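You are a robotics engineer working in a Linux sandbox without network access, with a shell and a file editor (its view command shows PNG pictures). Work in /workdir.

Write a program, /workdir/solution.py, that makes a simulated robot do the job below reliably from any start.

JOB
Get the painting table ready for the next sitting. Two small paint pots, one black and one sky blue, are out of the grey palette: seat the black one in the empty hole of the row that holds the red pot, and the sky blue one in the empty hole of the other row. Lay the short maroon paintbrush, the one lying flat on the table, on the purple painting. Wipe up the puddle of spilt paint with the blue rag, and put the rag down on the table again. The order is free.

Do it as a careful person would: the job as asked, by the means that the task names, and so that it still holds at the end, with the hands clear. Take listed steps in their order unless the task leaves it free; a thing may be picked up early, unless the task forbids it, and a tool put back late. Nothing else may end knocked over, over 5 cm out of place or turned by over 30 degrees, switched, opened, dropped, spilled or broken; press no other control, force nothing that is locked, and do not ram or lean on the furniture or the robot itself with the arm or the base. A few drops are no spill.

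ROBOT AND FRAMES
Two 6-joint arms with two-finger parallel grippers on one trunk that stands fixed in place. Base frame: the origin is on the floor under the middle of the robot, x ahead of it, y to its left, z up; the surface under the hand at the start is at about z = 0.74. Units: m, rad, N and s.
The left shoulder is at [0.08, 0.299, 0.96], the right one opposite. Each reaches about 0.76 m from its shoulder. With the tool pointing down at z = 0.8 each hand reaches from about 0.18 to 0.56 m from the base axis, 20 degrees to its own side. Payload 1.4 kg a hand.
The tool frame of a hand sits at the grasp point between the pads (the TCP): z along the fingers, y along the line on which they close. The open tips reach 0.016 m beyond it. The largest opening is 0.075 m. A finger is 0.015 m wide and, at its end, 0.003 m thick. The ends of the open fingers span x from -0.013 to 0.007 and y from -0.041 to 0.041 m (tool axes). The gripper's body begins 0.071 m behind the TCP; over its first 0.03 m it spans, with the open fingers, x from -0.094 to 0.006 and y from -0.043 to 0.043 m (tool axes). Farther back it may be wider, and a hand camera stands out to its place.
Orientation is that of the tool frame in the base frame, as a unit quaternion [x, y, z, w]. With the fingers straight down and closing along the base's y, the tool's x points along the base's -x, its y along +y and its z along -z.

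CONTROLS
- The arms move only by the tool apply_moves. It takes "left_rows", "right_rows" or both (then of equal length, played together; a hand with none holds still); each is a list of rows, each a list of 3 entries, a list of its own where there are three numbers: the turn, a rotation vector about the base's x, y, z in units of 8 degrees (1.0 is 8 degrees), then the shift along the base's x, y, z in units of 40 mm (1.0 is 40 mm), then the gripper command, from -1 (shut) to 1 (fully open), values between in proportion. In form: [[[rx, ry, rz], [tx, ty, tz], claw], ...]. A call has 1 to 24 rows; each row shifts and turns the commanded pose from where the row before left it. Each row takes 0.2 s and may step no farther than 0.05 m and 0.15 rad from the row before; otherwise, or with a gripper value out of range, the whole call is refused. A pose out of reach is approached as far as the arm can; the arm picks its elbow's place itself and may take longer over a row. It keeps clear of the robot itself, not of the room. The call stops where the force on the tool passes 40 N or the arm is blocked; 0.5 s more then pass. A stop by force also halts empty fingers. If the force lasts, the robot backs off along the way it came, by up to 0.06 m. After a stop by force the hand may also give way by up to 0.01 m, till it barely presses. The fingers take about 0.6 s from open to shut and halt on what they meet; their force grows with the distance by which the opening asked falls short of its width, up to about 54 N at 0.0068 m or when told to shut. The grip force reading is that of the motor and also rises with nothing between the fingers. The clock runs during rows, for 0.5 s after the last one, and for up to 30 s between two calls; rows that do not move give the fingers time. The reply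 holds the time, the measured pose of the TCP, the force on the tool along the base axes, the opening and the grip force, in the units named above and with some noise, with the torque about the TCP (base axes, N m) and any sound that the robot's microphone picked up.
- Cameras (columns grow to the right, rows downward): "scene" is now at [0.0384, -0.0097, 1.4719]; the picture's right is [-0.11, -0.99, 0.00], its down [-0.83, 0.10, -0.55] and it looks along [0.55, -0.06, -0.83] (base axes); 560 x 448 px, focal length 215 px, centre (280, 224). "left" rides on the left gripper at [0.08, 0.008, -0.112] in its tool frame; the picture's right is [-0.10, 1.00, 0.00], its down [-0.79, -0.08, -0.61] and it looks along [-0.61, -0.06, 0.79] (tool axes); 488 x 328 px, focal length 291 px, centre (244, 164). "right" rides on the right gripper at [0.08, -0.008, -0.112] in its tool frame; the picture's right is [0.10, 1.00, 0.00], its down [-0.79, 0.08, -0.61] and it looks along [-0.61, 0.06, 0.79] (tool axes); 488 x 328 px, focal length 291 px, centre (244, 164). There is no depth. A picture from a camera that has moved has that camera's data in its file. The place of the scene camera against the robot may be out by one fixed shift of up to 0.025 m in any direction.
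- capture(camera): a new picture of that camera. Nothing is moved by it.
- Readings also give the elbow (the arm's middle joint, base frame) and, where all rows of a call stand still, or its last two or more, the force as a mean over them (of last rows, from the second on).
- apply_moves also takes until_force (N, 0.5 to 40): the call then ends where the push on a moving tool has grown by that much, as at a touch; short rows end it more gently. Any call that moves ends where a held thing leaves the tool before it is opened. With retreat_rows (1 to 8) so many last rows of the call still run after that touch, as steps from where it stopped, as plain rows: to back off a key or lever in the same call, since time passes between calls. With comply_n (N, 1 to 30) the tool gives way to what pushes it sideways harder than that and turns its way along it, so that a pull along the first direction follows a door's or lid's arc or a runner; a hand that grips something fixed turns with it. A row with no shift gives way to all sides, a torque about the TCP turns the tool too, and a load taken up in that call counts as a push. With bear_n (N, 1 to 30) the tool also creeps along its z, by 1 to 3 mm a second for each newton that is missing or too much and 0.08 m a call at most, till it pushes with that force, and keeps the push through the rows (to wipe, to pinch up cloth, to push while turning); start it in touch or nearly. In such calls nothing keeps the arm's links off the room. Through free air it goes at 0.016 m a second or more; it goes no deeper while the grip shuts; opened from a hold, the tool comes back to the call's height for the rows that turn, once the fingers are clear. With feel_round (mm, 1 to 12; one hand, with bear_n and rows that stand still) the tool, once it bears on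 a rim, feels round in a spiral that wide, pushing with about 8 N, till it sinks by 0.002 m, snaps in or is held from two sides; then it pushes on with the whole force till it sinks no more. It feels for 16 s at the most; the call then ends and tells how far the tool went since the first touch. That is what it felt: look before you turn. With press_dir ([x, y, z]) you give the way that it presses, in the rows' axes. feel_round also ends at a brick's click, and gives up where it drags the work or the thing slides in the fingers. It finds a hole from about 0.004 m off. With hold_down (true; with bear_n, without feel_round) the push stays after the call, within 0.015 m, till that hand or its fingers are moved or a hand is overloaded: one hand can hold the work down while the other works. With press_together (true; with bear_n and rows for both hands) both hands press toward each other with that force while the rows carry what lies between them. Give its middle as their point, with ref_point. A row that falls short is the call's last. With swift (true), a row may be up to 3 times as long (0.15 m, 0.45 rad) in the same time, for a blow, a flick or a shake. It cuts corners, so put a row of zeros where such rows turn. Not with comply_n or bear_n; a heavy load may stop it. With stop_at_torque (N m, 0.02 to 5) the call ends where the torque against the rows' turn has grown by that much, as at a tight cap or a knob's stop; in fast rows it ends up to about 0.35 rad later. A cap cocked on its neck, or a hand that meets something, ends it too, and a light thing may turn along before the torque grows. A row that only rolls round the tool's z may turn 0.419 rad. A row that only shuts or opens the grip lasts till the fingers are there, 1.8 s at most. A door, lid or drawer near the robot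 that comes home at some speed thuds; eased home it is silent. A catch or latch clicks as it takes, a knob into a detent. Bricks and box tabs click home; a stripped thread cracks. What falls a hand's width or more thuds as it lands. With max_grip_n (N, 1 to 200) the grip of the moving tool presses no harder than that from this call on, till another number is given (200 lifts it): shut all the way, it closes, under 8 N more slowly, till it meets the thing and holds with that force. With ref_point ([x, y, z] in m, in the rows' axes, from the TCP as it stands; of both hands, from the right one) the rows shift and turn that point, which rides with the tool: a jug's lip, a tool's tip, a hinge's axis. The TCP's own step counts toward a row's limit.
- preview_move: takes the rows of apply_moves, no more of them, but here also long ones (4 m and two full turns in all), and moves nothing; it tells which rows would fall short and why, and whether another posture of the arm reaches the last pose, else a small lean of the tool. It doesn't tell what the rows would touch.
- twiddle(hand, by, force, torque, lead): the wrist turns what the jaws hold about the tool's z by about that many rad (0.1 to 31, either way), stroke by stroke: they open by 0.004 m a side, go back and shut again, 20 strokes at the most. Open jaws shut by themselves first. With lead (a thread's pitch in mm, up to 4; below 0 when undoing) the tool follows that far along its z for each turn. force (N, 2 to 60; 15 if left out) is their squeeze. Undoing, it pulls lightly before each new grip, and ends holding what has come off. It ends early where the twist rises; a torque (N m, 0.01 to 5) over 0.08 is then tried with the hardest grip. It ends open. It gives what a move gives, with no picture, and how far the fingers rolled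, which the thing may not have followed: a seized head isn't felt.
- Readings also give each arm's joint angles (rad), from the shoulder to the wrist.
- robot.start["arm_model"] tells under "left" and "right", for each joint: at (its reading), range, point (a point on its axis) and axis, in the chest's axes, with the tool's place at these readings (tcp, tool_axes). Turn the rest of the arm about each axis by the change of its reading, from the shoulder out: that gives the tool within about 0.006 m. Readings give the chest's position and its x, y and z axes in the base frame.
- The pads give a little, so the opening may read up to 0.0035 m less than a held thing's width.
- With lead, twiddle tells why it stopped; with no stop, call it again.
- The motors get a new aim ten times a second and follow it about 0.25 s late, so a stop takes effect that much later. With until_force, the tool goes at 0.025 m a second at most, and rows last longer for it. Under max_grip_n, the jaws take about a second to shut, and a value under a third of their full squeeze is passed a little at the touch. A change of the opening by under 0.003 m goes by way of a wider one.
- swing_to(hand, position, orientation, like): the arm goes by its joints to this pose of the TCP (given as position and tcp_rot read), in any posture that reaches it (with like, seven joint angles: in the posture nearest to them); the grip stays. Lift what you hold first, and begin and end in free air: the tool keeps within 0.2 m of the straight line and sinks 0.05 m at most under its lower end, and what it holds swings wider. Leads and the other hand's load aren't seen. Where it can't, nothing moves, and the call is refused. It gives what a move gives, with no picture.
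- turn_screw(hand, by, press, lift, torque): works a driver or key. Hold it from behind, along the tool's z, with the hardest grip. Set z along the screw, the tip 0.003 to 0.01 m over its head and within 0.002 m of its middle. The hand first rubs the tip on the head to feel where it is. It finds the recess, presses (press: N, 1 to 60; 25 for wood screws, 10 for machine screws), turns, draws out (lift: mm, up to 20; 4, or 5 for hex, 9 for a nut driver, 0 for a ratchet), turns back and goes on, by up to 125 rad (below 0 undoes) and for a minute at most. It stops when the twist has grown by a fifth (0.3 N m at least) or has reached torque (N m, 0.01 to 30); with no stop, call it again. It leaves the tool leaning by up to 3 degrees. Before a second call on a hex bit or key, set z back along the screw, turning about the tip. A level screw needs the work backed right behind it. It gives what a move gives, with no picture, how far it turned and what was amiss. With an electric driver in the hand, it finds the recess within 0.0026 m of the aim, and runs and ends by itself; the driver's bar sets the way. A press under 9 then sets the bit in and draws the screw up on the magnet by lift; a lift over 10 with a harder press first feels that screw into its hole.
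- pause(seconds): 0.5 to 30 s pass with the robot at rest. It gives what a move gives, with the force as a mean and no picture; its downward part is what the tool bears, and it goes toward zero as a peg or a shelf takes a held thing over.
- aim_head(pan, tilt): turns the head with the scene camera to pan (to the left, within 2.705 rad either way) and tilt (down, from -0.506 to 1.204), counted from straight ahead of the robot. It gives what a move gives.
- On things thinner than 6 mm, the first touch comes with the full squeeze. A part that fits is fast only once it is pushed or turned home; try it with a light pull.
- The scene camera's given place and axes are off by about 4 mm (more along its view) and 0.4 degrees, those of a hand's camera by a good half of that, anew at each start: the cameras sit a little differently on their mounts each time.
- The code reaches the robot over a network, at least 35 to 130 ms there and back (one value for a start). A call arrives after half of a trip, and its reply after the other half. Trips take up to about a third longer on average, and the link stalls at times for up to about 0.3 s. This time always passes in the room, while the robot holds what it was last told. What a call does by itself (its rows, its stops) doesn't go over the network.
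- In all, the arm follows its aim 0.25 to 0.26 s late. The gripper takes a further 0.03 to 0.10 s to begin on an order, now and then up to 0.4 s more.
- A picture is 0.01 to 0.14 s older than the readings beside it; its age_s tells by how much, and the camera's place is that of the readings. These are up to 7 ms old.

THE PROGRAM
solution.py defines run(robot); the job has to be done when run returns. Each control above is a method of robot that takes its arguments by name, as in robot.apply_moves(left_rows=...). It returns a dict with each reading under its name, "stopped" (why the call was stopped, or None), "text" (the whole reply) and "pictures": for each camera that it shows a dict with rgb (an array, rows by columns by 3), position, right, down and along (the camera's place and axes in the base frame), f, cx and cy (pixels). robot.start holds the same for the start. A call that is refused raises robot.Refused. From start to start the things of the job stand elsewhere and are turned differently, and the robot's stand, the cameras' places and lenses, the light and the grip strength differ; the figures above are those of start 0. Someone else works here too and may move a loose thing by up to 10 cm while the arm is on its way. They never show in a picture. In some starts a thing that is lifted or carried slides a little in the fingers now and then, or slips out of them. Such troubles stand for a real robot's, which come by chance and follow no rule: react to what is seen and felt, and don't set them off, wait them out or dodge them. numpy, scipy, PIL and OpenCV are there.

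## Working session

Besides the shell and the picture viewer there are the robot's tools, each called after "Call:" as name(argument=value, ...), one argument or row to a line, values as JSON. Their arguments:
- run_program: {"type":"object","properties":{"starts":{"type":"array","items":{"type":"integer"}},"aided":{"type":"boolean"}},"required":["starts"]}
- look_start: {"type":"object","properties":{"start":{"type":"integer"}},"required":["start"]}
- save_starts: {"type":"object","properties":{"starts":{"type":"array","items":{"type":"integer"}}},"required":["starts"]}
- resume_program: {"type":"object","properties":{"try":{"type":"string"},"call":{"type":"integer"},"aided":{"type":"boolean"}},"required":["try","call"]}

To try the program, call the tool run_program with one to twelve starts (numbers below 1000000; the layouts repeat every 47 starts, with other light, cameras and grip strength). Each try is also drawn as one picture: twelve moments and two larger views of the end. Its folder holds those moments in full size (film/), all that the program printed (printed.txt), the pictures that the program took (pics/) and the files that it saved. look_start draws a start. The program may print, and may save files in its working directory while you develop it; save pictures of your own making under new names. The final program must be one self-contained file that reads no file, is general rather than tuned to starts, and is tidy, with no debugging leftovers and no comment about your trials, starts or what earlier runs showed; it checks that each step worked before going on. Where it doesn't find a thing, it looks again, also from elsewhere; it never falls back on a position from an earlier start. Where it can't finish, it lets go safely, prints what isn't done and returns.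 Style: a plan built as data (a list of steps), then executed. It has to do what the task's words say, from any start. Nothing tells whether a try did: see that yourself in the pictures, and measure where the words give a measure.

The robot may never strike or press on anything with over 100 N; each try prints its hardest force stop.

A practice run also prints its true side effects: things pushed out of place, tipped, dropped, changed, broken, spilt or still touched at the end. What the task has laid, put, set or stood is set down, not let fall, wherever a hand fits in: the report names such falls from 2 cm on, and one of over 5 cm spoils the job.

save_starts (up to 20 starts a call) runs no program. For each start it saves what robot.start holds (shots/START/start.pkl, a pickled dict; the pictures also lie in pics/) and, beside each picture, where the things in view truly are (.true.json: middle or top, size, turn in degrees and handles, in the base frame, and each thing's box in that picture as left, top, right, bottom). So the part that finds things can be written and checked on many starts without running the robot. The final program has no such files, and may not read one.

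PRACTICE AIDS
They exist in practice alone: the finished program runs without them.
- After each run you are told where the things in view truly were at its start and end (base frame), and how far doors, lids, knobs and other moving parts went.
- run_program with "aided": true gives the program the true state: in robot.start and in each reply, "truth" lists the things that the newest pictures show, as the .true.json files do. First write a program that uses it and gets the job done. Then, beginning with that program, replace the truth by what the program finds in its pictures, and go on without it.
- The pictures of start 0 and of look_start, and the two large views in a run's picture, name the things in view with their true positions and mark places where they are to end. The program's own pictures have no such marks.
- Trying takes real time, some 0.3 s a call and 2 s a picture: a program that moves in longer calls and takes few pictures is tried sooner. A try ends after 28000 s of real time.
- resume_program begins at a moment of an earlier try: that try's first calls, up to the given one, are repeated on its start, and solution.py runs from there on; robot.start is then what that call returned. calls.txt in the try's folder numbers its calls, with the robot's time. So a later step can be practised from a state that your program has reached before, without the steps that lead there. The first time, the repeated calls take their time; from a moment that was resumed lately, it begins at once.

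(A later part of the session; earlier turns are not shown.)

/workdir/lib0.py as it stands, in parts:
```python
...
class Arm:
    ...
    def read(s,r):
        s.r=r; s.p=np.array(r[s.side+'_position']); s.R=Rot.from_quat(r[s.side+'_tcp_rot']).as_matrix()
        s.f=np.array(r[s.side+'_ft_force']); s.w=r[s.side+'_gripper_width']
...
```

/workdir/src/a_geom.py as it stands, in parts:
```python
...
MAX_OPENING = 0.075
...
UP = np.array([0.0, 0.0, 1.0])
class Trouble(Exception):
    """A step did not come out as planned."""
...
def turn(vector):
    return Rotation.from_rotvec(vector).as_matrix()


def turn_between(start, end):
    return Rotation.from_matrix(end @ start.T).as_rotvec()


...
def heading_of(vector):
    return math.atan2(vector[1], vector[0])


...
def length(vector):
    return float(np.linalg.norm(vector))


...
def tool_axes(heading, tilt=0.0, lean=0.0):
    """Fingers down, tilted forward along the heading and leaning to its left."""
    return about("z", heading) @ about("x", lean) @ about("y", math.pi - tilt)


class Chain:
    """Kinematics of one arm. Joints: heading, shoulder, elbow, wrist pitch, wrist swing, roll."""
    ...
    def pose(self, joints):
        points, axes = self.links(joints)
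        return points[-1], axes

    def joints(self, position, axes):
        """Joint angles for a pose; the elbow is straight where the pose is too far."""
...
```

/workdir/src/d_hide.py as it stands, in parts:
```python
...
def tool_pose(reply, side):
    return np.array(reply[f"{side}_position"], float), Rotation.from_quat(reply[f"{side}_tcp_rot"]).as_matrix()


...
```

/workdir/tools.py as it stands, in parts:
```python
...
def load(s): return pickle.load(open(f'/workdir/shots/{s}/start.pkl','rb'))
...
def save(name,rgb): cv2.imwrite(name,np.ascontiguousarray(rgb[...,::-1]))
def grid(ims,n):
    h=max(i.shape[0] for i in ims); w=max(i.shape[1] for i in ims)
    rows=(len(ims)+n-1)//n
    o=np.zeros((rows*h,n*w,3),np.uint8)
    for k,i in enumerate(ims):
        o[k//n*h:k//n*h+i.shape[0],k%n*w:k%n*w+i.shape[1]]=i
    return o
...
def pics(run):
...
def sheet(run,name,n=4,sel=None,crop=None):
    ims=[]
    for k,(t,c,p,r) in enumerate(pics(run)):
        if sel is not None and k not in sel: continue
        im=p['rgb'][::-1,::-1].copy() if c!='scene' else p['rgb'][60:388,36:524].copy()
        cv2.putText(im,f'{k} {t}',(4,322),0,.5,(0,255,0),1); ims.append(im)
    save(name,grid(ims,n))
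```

View /workdir/tmp/a.png

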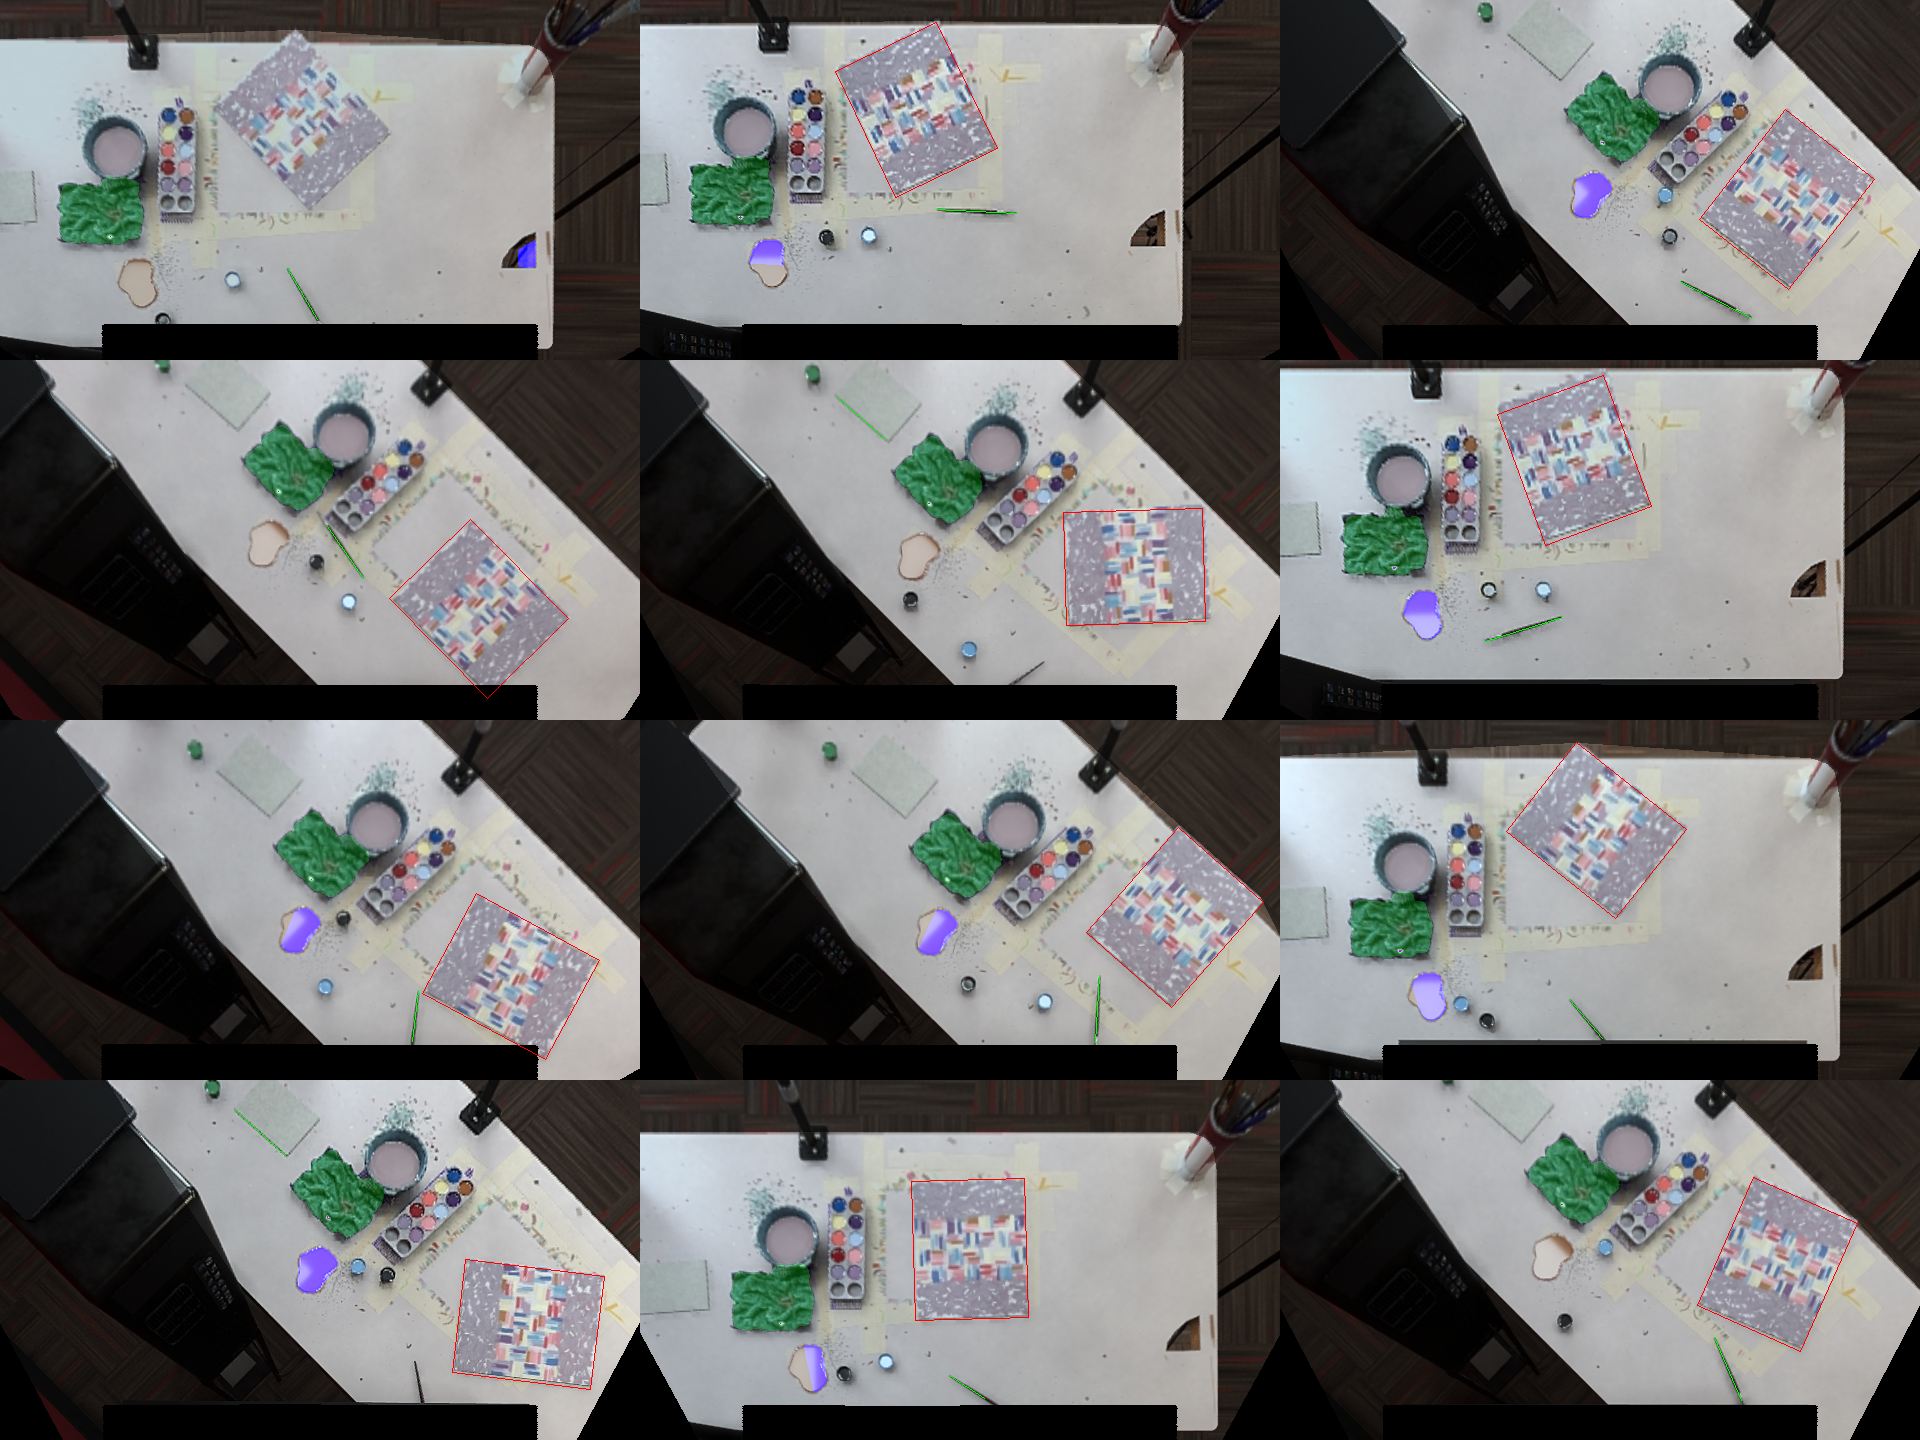

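```bash
cd /workdir && python -c "
from tools import *
ims=[]
for run in sorted(glob.glob('runs/007*'))[:6]:
    p=pics(run)[0][2]; ims.append(cv2.resize(p['rgb'][110:330,90:470],None,fx=2,fy=2,interpolation=cv2.INTER_CUBIC))
save('tmp/c.png',grid(ims,2))
"
```

```text
(no output)
```

View /workdir/tmp/c.png

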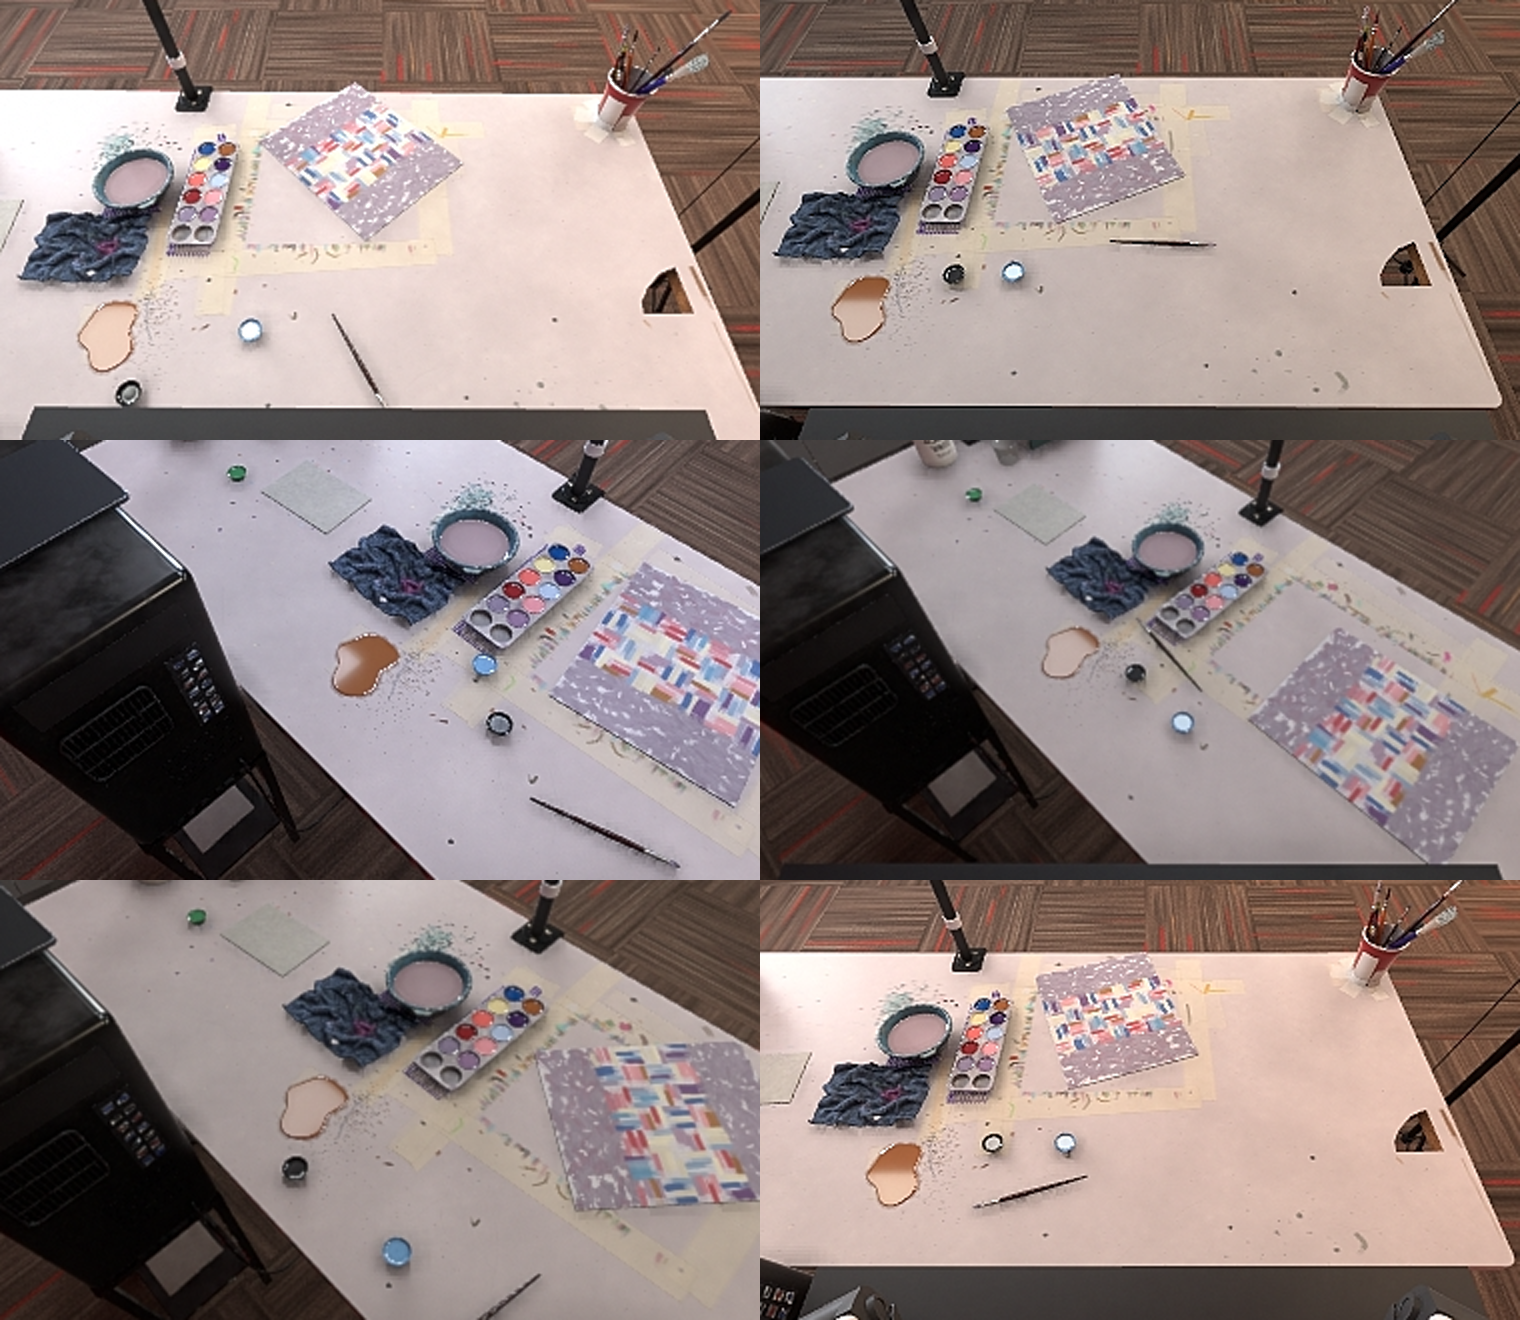

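```bash
cd /workdir && python -c "
from tools import *
sheet('runs/004_start0','tmp/a.png',4)
sheet('runs/005_start4','tmp/b.png',4,sel=range(8))
for t,c,p,r in pics('runs/005_start4'): print(t,c,np.round(r['right_position'],3))
"; cat e2.py e3.py
```

```text
park scene [ 0.03  -0.552  0.988]
look right [ 0.453 -0.134  0.908]
look right [ 0.491 -0.118  0.86 ]
look right [ 0.562 -0.089  0.858]
look right [ 0.601 -0.072  0.843]
look right [ 0.639 -0.055  0.862]
look right [ 0.64  -0.056  0.813]
look right [ 0.64  -0.056  0.793]
rnd right [ 0.63  -0.056  0.786]
rnd right [ 0.638 -0.038  0.801]
rnd right [ 0.659 -0.077  0.812]
rnd right [ 0.629 -0.053  0.796]
rnd right [ 0.64  -0.04   0.811]
rnd right [ 0.64  -0.068  0.8  ]
rnd right [ 0.625 -0.06   0.792]
rnd right [ 0.631 -0.049  0.797]
def run(robot):
    L=JArm(robot,'left'); Rr=JArm(robot,'right')
    q=L.ch.ik(L.cp,L.cR); q[0]=-.2; q[5]=0; L.goq(q)
    L.goj([.17,.11,.99],L.radial([.17,.11,.99],0),tag='park')
    p=[0.03,-.55,.99]; Rr.goj(p,Rr.radial(p,0),tag='park')
    robot.aim_head(pan=-.35,tilt=1.0); snap(robot,'scene','park')
    h=np.array([0.638,-0.056,0.755]); u=(h-Rr.ch.base)*[1,1,0]; u/=np.linalg.norm(u)
    for back,up,t in [(.2,.15,0),(.16,.1,.15),(.08,.1,.45),(.04,.08,.6),(0,.1,.7),(0,.05,.7),(0,.03,.7)]:
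        p=h-back*u+[0,0,up]; Rr.goj(p,Rr.radial(p,t),tag='look'); snap(robot,'right','look')
    p=h+[0,0,.05]; q0=Rr.ch.ik(p,Rr.radial(p,.7)); print(q0)
    rng=np.random.default_rng(0)
    for k in range(14):
        Rr.goq(q0+rng.normal(size=6)*[.02,.015,.03,.03,.04,.04],tag='rnd')
        if k<8: snap(robot,'right','rnd')
    for amp in (1,1.5):
        A=np.array([.015,.015,.025,.03,.03,.03])*amp; n=12
        Rr.path([Rr.ch.fk(q0+A*(-1)**k*(1-k/n)) for k in range(n+1)],tag='dither'); snap(robot,'right','dither')
        Rr.goq(q0+[.03,-.03,.05,.03,.03,.03])
        n=6
        Rr.path([Rr.ch.fk(q0+A*(-1)**k*(1-k/n)) for k in range(n+1) for _ in (0,1)],tag='dither2'); snap(robot,'right','dither')
    p=np.array([.42,-.03,.88]); Rr.goj(p,tool_axes(0.,0),tag='show')
    p=np.array([.40,.11,.86]); L.goj(p,tool_axes(-np.pi/2,.75),tag='see'); snap(robot,'left','fingers')
    pickle.dump(LOG,open('log.pkl','wb'))
def run(robot):
    L=JArm(robot,'left'); Rr=JArm(robot,'right')
    rag=np.array(thing(robot.start,'paint rag')['centre']); a=np.radians(thing(robot.start,'painting table')['yaw']-180)
    T=rz(a); pud=rag+T@[-.175,-.10,0]; pud[2]=.74
    q=L.ch.ik(L.cp,L.cR); q[0]=-.1; q[5]=0; L.goq(q)
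    p=[0.2,-.2,.99]; Rr.goj(p,Rr.radial(p,0),tag='park')
    d=pud-[0,0,1.47]; robot.aim_head(pan=np.arctan2(d[1],d[0]),tilt=.9)
    far=abs(wrap(a))>.3
    g=rag+T@([-.045,-.06,0] if far else [-.02,-.03,0]); g[2]=.755; t=.75 if far else .3
    R=L.radial(g,t)
    L.goj(g+[0,0,.07],R,claw=.4); snap(robot,'left','above')
    L.go(g+[0,0,.01],step=.02); 
    L.go(g+[0,0,-.015],step=.01,hold=2,tag='press'); snap(robot,'left','pressed')
    L.go(claw=-1,hold=3,tag='shut'); print(L.r['left_finger_force']); snap(robot,'left','shut')
    L.go(g+[0,0,.04],step=.02); snap(robot,'left','lifted');snap(robot,'scene','lifted')
    t=.4 if far else .1
    R=L.radial(pud,t)
    L.goj(pud+[0,0,.05],R); snap(robot,'left','over');snap(robot,'scene','over')
    L.go(pud+[0,0,.005],step=.01,hold=2,tag='press')
    L.go(pud+T@[-.06,0,.005],step=.015,tag='wipe'); print(L.r['text'][-200:])
    L.go(pud+T@[-.06,0,.05],step=.02)
    L.go(pud+T@[-.06,-.0,.22],step=.03); snap(robot,'left','up');snap(robot,'scene','up')
    p=pud+T@[.0,.15 if not far else -.0,.22]; 
    if far: p=pud+T@[.12,.0,.22]; R=L.radial(p,.8)
    L.goj(p,R); snap(robot,'left','up');snap(robot,'scene','up')
    pickle.dump(LOG,open('log.pkl','wb'))
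```

View /workdir/tmp/a.png

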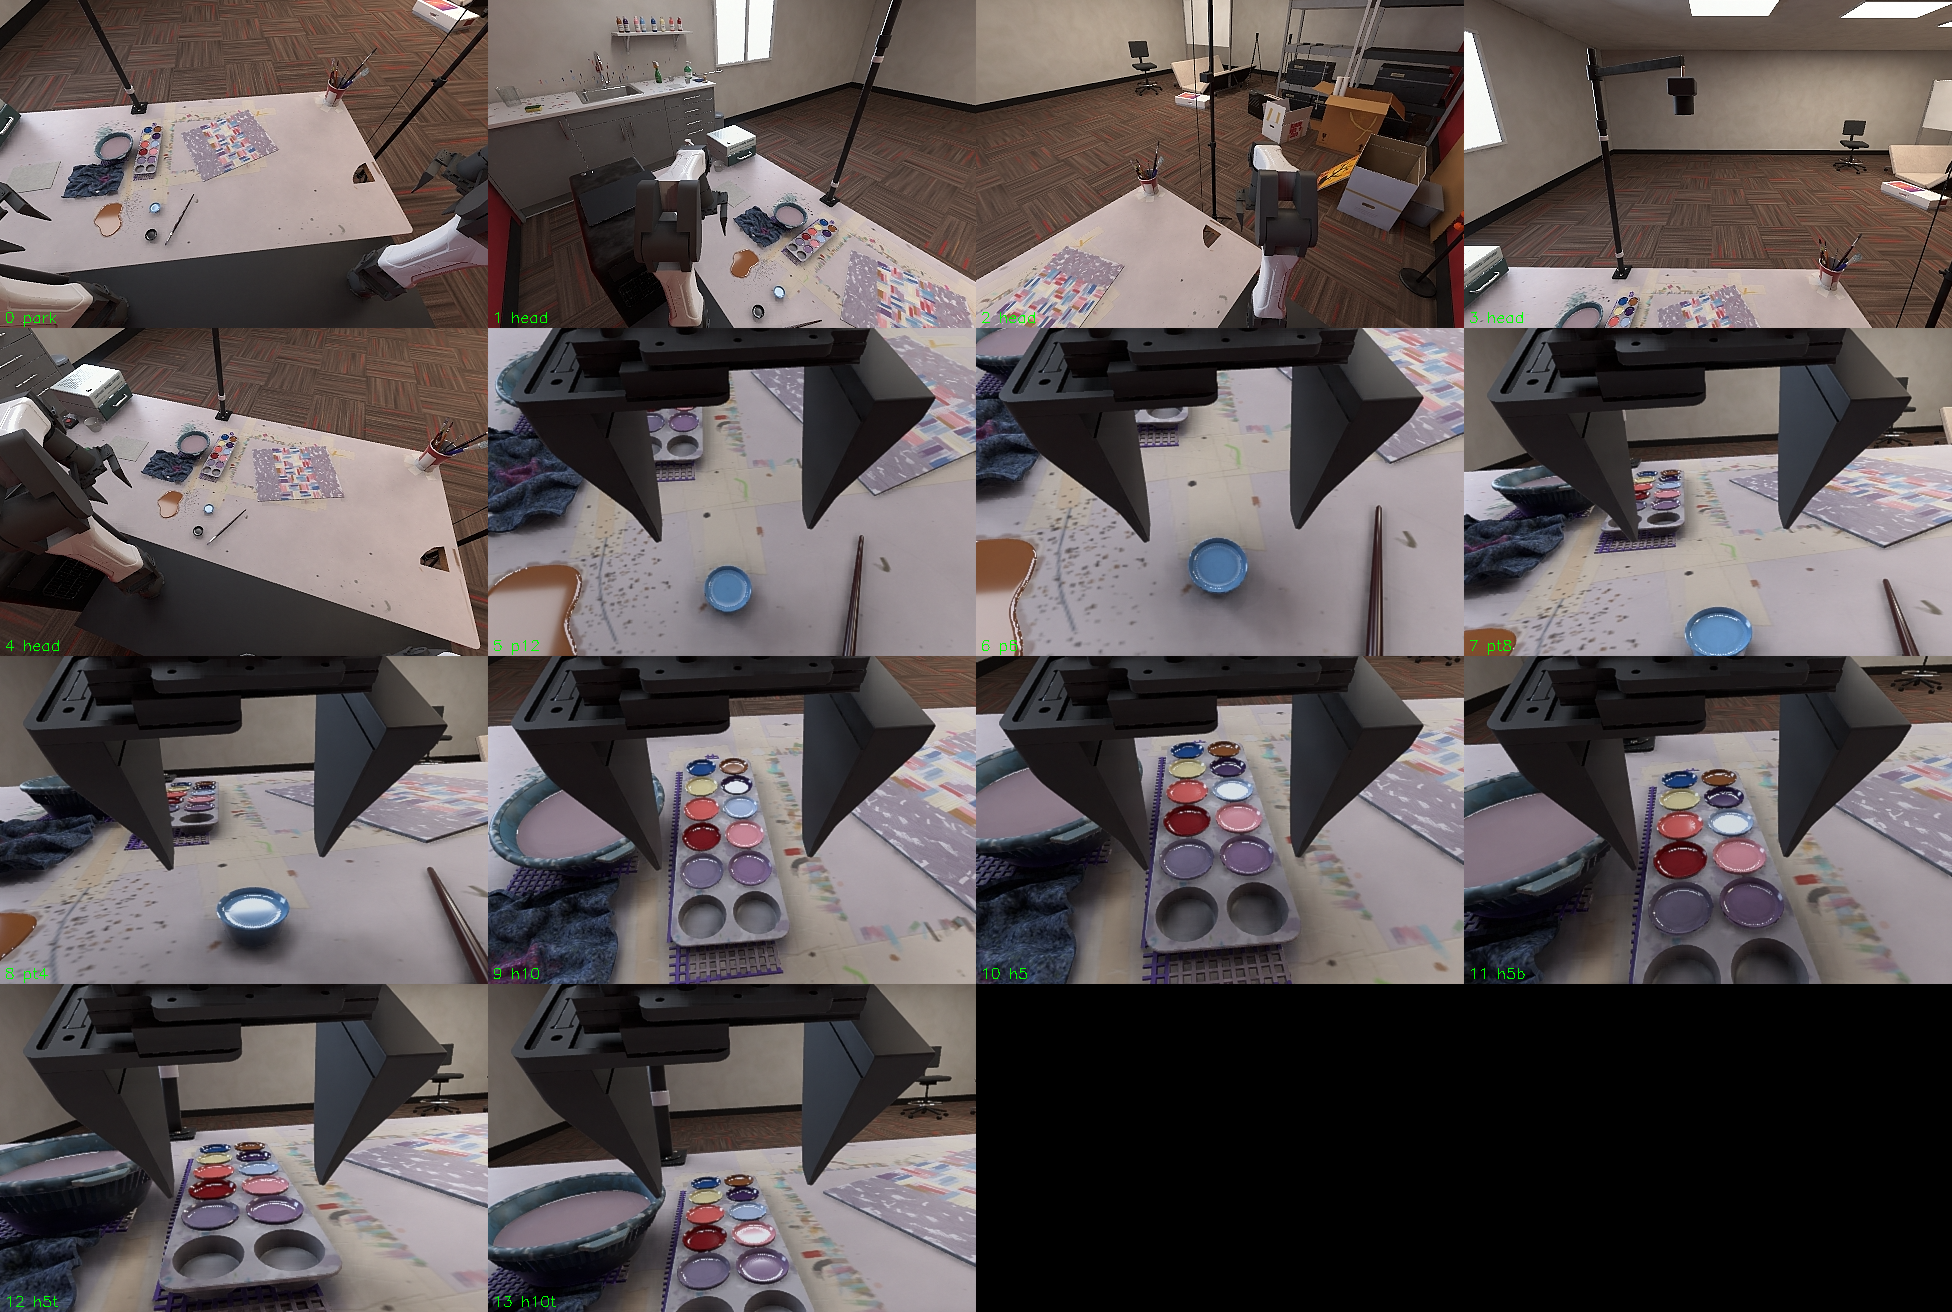

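View /workdir/tmp/b.png

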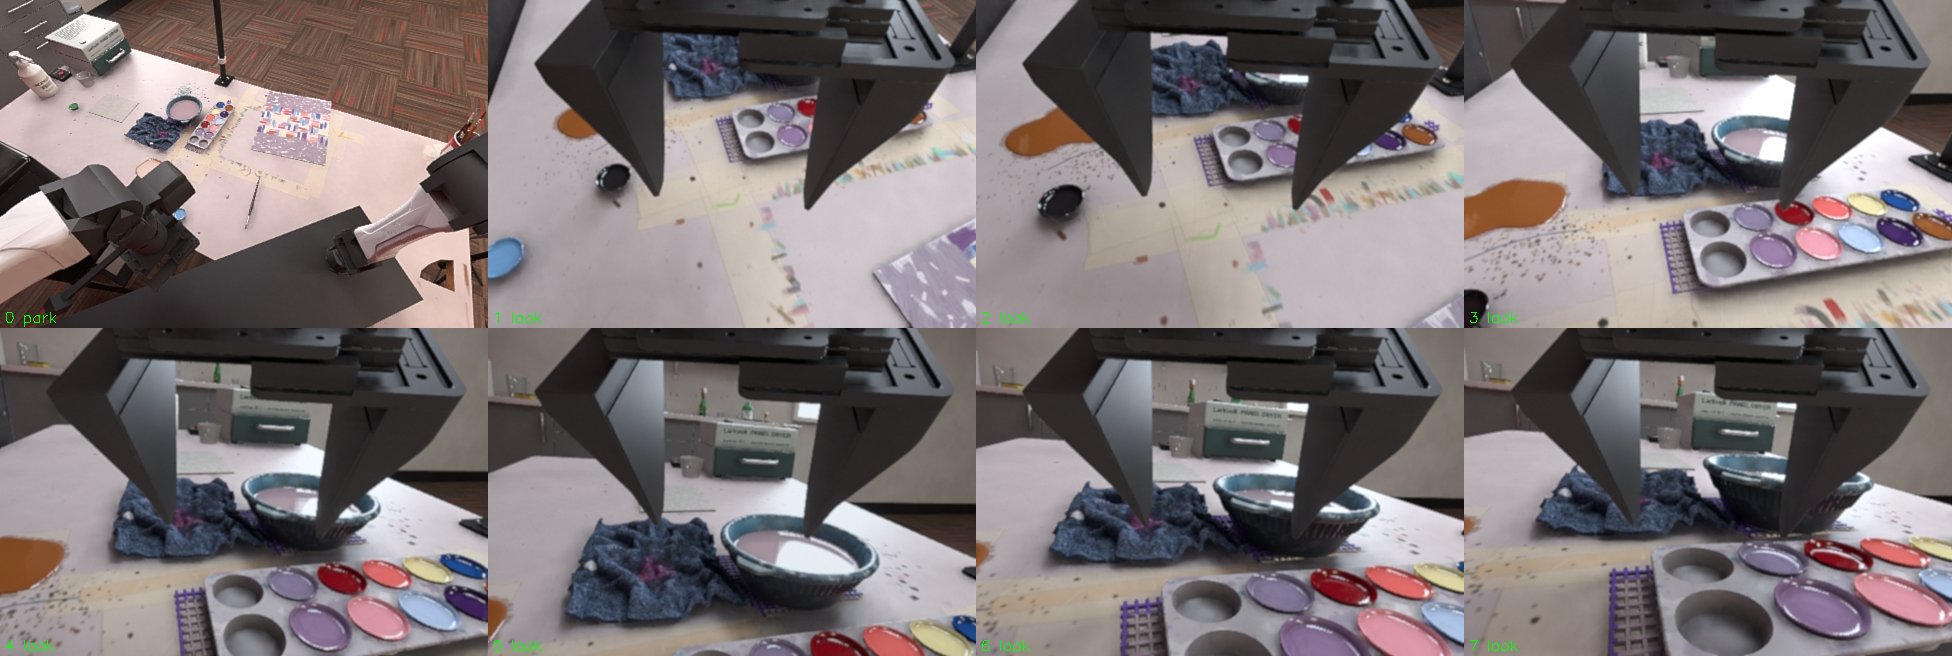

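```bash
cd /workdir && cat > t.py <<'E'
for f in 'a_geom b_view c_find d_hide'.split(): exec(open(f'src/{f}.py').read())
from tools import *
np.set_printoptions(suppress=True,linewidth=200)
for st in (0,4,9):
  s=load(st)
  for k in ('left','right'):
    c=Chain(s['arm_model'][k],np.array(s['chest position'])); p,R=tool_pose(s,k); q=c.joints(p,R)
    print(c.hand.round(4),c.base.round(3),q.round(3),s[k+'_joint angles'],abs(c.pose(q)[0]-p).max().round(6),abs(c.pose(q)[1]-R).max().round(6))
print(s['arm_model']['left']['range'])
L=pickle.load(open('runs/005_start4/log.pkl','rb')); prev=None
for t,r in L:
    if t=='move' and r['side']=='right' and r['qm'] is not None:
        if prev is not None: print(r['tag'].ljust(8),'moved',((r['qm']-prev['qm'])*1000).round(0),'lag',((r['qc']-r['qm'])*1000).round(0))
        prev=r
E
python t.py
```

```text
[0.0441 0.0001 0.1663] [0.06 0.3  0.96] [-0.055 -0.068  1.691  1.519 -0.006 -0.045] [0.054, -0.07, 0.0, 1.93, 1.279, 1.576, 0.044] 0.0 0.0
[ 0.044  -0.      0.1663] [ 0.06 -0.3   0.96] [0.922 0.599 0.89  1.647 0.004 0.918] [0.923, 0.599, 0.0, 1.131, 1.407, 1.576, 0.92] 0.0 0.0
[0.044  0.     0.1663] [0.06 0.3  0.96] [ 0.485  0.117  1.253  1.768 -0.007  0.479] [-0.483, 0.117, 0.0, 1.494, 1.527, 1.578, -0.48] 0.0 0.0
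[0.044  0.0001 0.1663] [ 0.06 -0.3   0.96] [ 0.378  0.378  1.315  1.442 -0.006  0.376] [0.377, 0.377, 0.0, 1.555, 1.203, 1.564, 0.375] 0.0 0.0
[0.044  0.     0.1663] [0.06 0.3  0.96] [-0.553  0.287  1.29   1.559 -0.006 -0.551] [0.553, 0.288, 0.0, 1.529, 1.318, 1.576, 0.552] 0.0 0.0
[ 0.044  -0.0001  0.1664] [ 0.06 -0.3   0.96] [ 0.277  0.22   1.34   1.575 -0.007  0.275] [0.276, 0.222, 0.0, 1.581, 1.335, 1.564, 0.274] 0.0 0.0
[[-2.58309, 3.01942], [-1.53589, 2.05949], [0.0, 0.0], [0.03491, 3.05433], [-1.53589, 1.53589], [0.03491, 3.10669], [-2.05949, 2.05949]]
look     moved [2088.  733. -755.    6.   -2.    5.] lag [  2.  25. -31.  21.   3.  -5.]
look     moved [   1.   43.  100. -287.    3.    0.] lag [ 0. 11.  1. -2.  0. -5.]
look     moved [  -2.   48.  -45. -288.   -1.   -4.] lag [  2.   9.  -4. -10.   1.  -1.]
look     moved [   2.   42.   39. -248.   -1.    2.] lag [  1.  23. -18.   7.   2.  -3.]
look     moved [   1.  115. -249.   33.    1.   -1.] lag [ 0. 15. -7.  6.  1. -2.]
look     moved [  -1.   51.   93. -138.    1.    1.] lag [  1.  10.  11. -12.  -0.  -3.]
look     moved [  0.  31.  22. -49.  -1.  -1.] lag [  1.   8.  12. -16.   1.  -2.]
rnd      moved [  0.  -3.  13.  27. -18.   7.] lag [  3. -20.  -5.  13.  -2.   6.]
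rnd      moved [ 20.  -5. -20. -39.  -4.  -0.] lag [  7.   0. -25.  11.  -2.  -7.]
rnd      moved [-67.  -1. -35.  23.  -0. -15.] lag [  2. -16.  -6.   5.   1.  -6.]
rnd      moved [50.  2. 19. 63. -4. 17.] lag [6. 1. 8. 5. 1. 3.]
rnd      moved [ 12.  -5. -12. -55.   2.   1.] lag [ 4. -8.  2. -9.  7. -3.]
rnd      moved [-34.   0.  18.  33.  27.   5.] lag [ -1. -13.   1.   2.   6.  -3.]
rnd      moved [  4.  -4.  20.  26. -47.  42.] lag [ 2. -8. 10.  4. -5.  2.]
rnd      moved [ 38.   3.  -6. -39.  98.  21.] lag [  3.   3.  -0. -11.   5.  -2.]
```

```bash
cd /workdir && cat > src/e_move.py <<'E'


# ---------------------------------------------------------------- moving

class Arm:
    """One arm: keeps track of its commanded pose and turns paths into rows."""

    SLACK = np.array([0.006, 0.034, 0.03, 0.018, 0.005, 0.006])
    CLOSE = np.array([0.001, 0.0015, 0.0015, 0.003, 0.003, 0.008])

    def __init__(self, robot, side, readings):
        self.robot, self.side, self.readings = robot, side, readings
        self.chain = Chain(robot.start["arm_model"][side], np.array(robot.start["chest position"]))
        self.aim = self.pose
        self.claw = 1.0
        self.trend = np.zeros(6)

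    @property
    def pose(self):
        return tool_pose(self.readings, self.side)

    @property
    def joints(self):
        return self.chain.joints(*self.pose)

    @property
    def opening(self):
        return self.readings[f"{self.side}_gripper_width"]

    def play(self, poses, **options):
        """Moves through the poses, one row each."""
        before = self.chain.joints(*self.aim)
        rows = []
        for position, axes in poses:
            rows.append([(turn_between(self.aim[1], axes) / math.radians(8)).tolist(),
                         ((position - self.aim[0]) / 0.04).tolist(), self.claw])
            self.aim = position, axes
        change = self.chain.joints(*self.aim) - before
        self.trend = np.where(abs(change) > 1e-4, np.sign(change), self.trend)
        for first in range(0, len(rows), 24):
            self.readings.update(self.robot.apply_moves(**{f"{self.side}_rows": rows[first:first + 24]}, **options))
            if self.readings["stopped"]:
                self.aim = self.pose
                raise Trouble(f"the {self.side} arm was stopped: {self.readings['stopped']}")

    def eased(self, pose_at, speed):
        """The poses of a path, spaced so that it starts and ends gently and keeps to the speed (m a row)."""
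        for count in itertools.count(1):
            shares = np.linspace(0, 1, count + 1)
            poses = [pose_at(share) for share in 0.4 * shares + 0.3 * (1 - np.cos(math.pi * shares))]
            if all(length(b[0] - a[0]) < speed and length(turn_between(a[1], b[1])) < min(0.145, 6 * speed)
                   for a, b in zip(poses, poses[1:])):
                return poses[1:]

    def swing(self, joints, speed=0.048):
        """Moves all joints evenly."""
        start = self.chain.joints(*self.aim)
        self.play(self.eased(lambda share: self.chain.pose(start + share * (joints - start)), speed))

    def glide(self, position, axes=None, speed=0.03):
        """Moves the tool along a straight line."""
        start, start_axes = self.aim
        spin = np.zeros(3) if axes is None else turn_between(start_axes, axes)
        self.play(self.eased(lambda share: (start + share * (position - start), turn(share * spin) @ start_axes), speed))

    def nudge(self, position, axes):
        """One correction of the readings toward a pose; a joint that turns back first has to cross its slack."""
        error = self.chain.joints(position, axes) - self.joints
        step = (error + np.sign(error) * self.SLACK * (error * self.trend < 0)) * (abs(error) > self.CLOSE)
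        self.swing(self.chain.joints(*self.aim) + step, 0.008)

    def grip(self, opening, **options):
        self.claw = float(np.clip(2 * opening / MAX_OPENING - 1, -1, 1))
        self.play([self.aim] * 2, **options)
E
cat > dbg.py <<'E'
import pickle
LOG=[]
class Spy:
    def __init__(s,robot): s.robot=robot; s.start=robot.start; s.Refused=robot.Refused
    def __getattr__(s,name):
        f=getattr(s.robot,name)
        def call(**kw):
            r=f(**kw); d=dict(r)
            LOG.append(('shot' if name=='capture' else 'move',d)); return r
        return call
def dump(): pickle.dump(LOG,open('log.pkl','wb'))
def thing(r,name):
    for t in r['truth']:
        if t['name']==name: return t
E
cat > e5.py <<'E'
def run(robot):
    robot=Spy(robot); rd=dict(robot.start)
    arms={s:Arm(robot,s,rd) for s in ('left','right')}
    for a,s in ((arms['left'],1),(arms['right'],-1)):
        a.swing(np.array([a.joints[0],-.8,1.6,.77,0,0])); a.swing(np.array([.6*s,-.8,1.6,.77,0,0]))
    robot.aim_head(pan=0,tilt=1.0); r=robot.capture(camera='scene')
    h=np.array(thing(r,'near right palette socket')['top']); far=h[1]<.15
    a=arms['right' if far else 'left']; R=tool_axes(heading_of(h-a.chain.base),.7 if far else .15)
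    a.swing(a.chain.joints(h+.12*UP,R)); a.glide(h+.06*UP)
    rng=np.random.default_rng(1); f=open('fine.txt','w')
    for k in range(7):
        p=h+.05*UP+rng.normal(size=3)*.003
        for i in range(5):
            q0=a.joints; c0=a.chain.joints(*a.aim); a.nudge(p,R)
            print(k,i,'cmd',((a.chain.joints(*a.aim)-c0)*1e3).round(0),'moved',((a.joints-q0)*1e3).round(1),'lag',((a.chain.joints(*a.aim)-a.joints)*1e3).round(0),'err',((a.pose[0]-p)*1e3).round(1),file=f)
            if length(a.pose[0]-p)<.001: break
    f.close(); dump()
E
cat > mk.sh <<'E'
#!/bin/sh
cd /workdir
cat src/a_geom.py src/b_view.py src/c_find.py src/d_hide.py src/e_move.py "$@" > solution.py && python -m py_compile solution.py
E
chmod +x mk.sh; (echo 'np.set_printoptions(suppress=True,linewidth=200)'; cat dbg.py) > d.tmp && mv d.tmp dbg.py; ./mk.sh dbg.py e5.py
```

```text
(no output)
```

Call:
run_program(
  starts=[0,4],
  aided=true,
)

```text
start 0: the program ran to its end; ended at 59 s after 41 calls; force stops 0; side effects: none; picture: runs/008_start0/film.png
truly, at the start (base frame, m): black paint pot middle [0.273, 0.282, 0.748], turned -115.0 degrees; near right palette socket top [0.541, 0.361, 0.743], turned 180.0 degrees; sky blue paint pot middle [0.369, 0.281, 0.748], turned 10.0 degrees; far right palette socket top [0.54, 0.319, 0.743], turned 180.0 degrees; short maroon paintbrush middle [0.325, 0.19, 0.744], turned 154.0 degrees; painted canvas panel middle [0.656, 0.0, 0.742], turned 21.0 degrees; paint rag middle [0.517, 0.529, 0.749]; painting table top [0.569, 0.315, 0.74], turned 180.0 degrees; mauve paint pot middle [0.582, 0.318, 0.751], turned 5.0 degrees; grey paint pot middle [0.583, 0.36, 0.751], turned -32.0 degrees; pink paint pot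 middle [0.624, 0.317, 0.751], turned -32.0 degrees; red paint pot middle [0.625, 0.359, 0.751], turned -69.0 degrees; paint palette middle [0.646, 0.338, 0.748], turned 179.0 degrees
truly, at the end (base frame, m): black paint pot middle [0.273, 0.282, 0.748], turned -115.0 degrees; near right palette socket top [0.541, 0.361, 0.743], turned 180.0 degrees; sky blue paint pot middle [0.369, 0.281, 0.748], turned 10.0 degrees; far right palette socket top [0.54, 0.319, 0.743], turned 180.0 degrees; short maroon paintbrush middle [0.325, 0.19, 0.744], turned 154.0 degrees; painted canvas panel middle [0.656, 0.0, 0.742], turned 21.0 degrees; paint rag middle [0.517, 0.529, 0.749]; painting table top [0.569, 0.315, 0.74], turned 180.0 degrees; grey paint pot middle [0.583, 0.36, 0.751], turned -32.0 degrees; mauve paint pot middle [0.582, 0.318, 0.751], turned 5.0 degrees; red paint pot middle [0.625, 0.359, 0.751], turned -69.0 degrees; pink paint pot middle [0.624, 0.317, 0.751], turned -32.0 degrees; paint palette middle [0.646, 0.338, 0.748], turned 179.0 degrees; coral paint pot middle [0.667, 0.358, 0.751], turned 5.0 degrees; ice blue paint pot middle [0.666, 0.316, 0.751], turned 116.0 degrees; rinse bowl middle [0.641, 0.463, 0.766], turned -145.0 degrees

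start 4: the program ran to its end; ended at 67 s after 40 calls; force stops 0; side effects: none; picture: runs/008_start4/film.png
truly, at the start (base frame, m): black paint pot middle [0.477, 0.032, 0.748], turned -145.0 degrees; near right palette socket top [0.638, -0.056, 0.743], turned 135.0 degrees; sky blue paint pot middle [0.357, 0.057, 0.748], turned 53.0 degrees; far right palette socket top [0.608, -0.085, 0.743], turned 135.0 degrees; short maroon paintbrush middle [0.322, -0.181, 0.744], turned 145.0 degrees; painted canvas panel middle [0.585, -0.465, 0.742], turned 55.0 degrees; paint rag middle [0.74, 0.08, 0.749]; painting table top [0.625, -0.109, 0.74], turned 135.0 degrees; tablet middle [0.571, 0.541, 1.034], turned 137.0 degrees; mauve paint pot middle [0.637, -0.116, 0.751], turned -40.0 degrees; pink paint pot middle [0.666, -0.146, 0.751], turned -77.0 degrees; grey paint pot middle [0.667, -0.087, 0.751], turned -77.0 degrees; ice blue paint pot middle [0.695, -0.176, 0.751], turned 71.0 degrees; paint palette middle [0.695, -0.147, 0.748], turned 134.0 degrees; red paint pot middle [0.696, -0.117, 0.751], turned -114.0 degrees; coral paint pot middle [0.725, -0.147, 0.751], turned -40.0 degrees
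truly, at the end (base frame, m): black paint pot middle [0.477, 0.032, 0.748], turned -145.0 degrees; near right palette socket top [0.638, -0.056, 0.743], turned 135.0 degrees; sky blue paint pot middle [0.357, 0.057, 0.748], turned 53.0 degrees; far right palette socket top [0.608, -0.085, 0.743], turned 135.0 degrees; short maroon paintbrush middle [0.322, -0.181, 0.744], turned 145.0 degrees; painted canvas panel middle [0.585, -0.465, 0.742], turned 55.0 degrees; paint rag middle [0.74, 0.08, 0.749]; painting table top [0.625, -0.109, 0.74], turned 135.0 degrees; grey paint pot middle [0.667, -0.087, 0.751], turned -79.0 degrees; mauve paint pot middle [0.637, -0.116, 0.751], turned -40.0 degrees; red paint pot middle [0.696, -0.117, 0.751], turned -114.0 degrees; pink paint pot middle [0.666, -0.146, 0.751], turned -77.0 degrees; paint palette middle [0.695, -0.147, 0.748], turned 134.0 degrees; coral paint pot middle [0.725, -0.147, 0.751], turned -40.0 degrees; ice blue paint pot middle [0.695, -0.176, 0.751], turned 71.0 degrees; rinse bowl middle [0.781, -0.055, 0.766], turned 170.0 degrees
```

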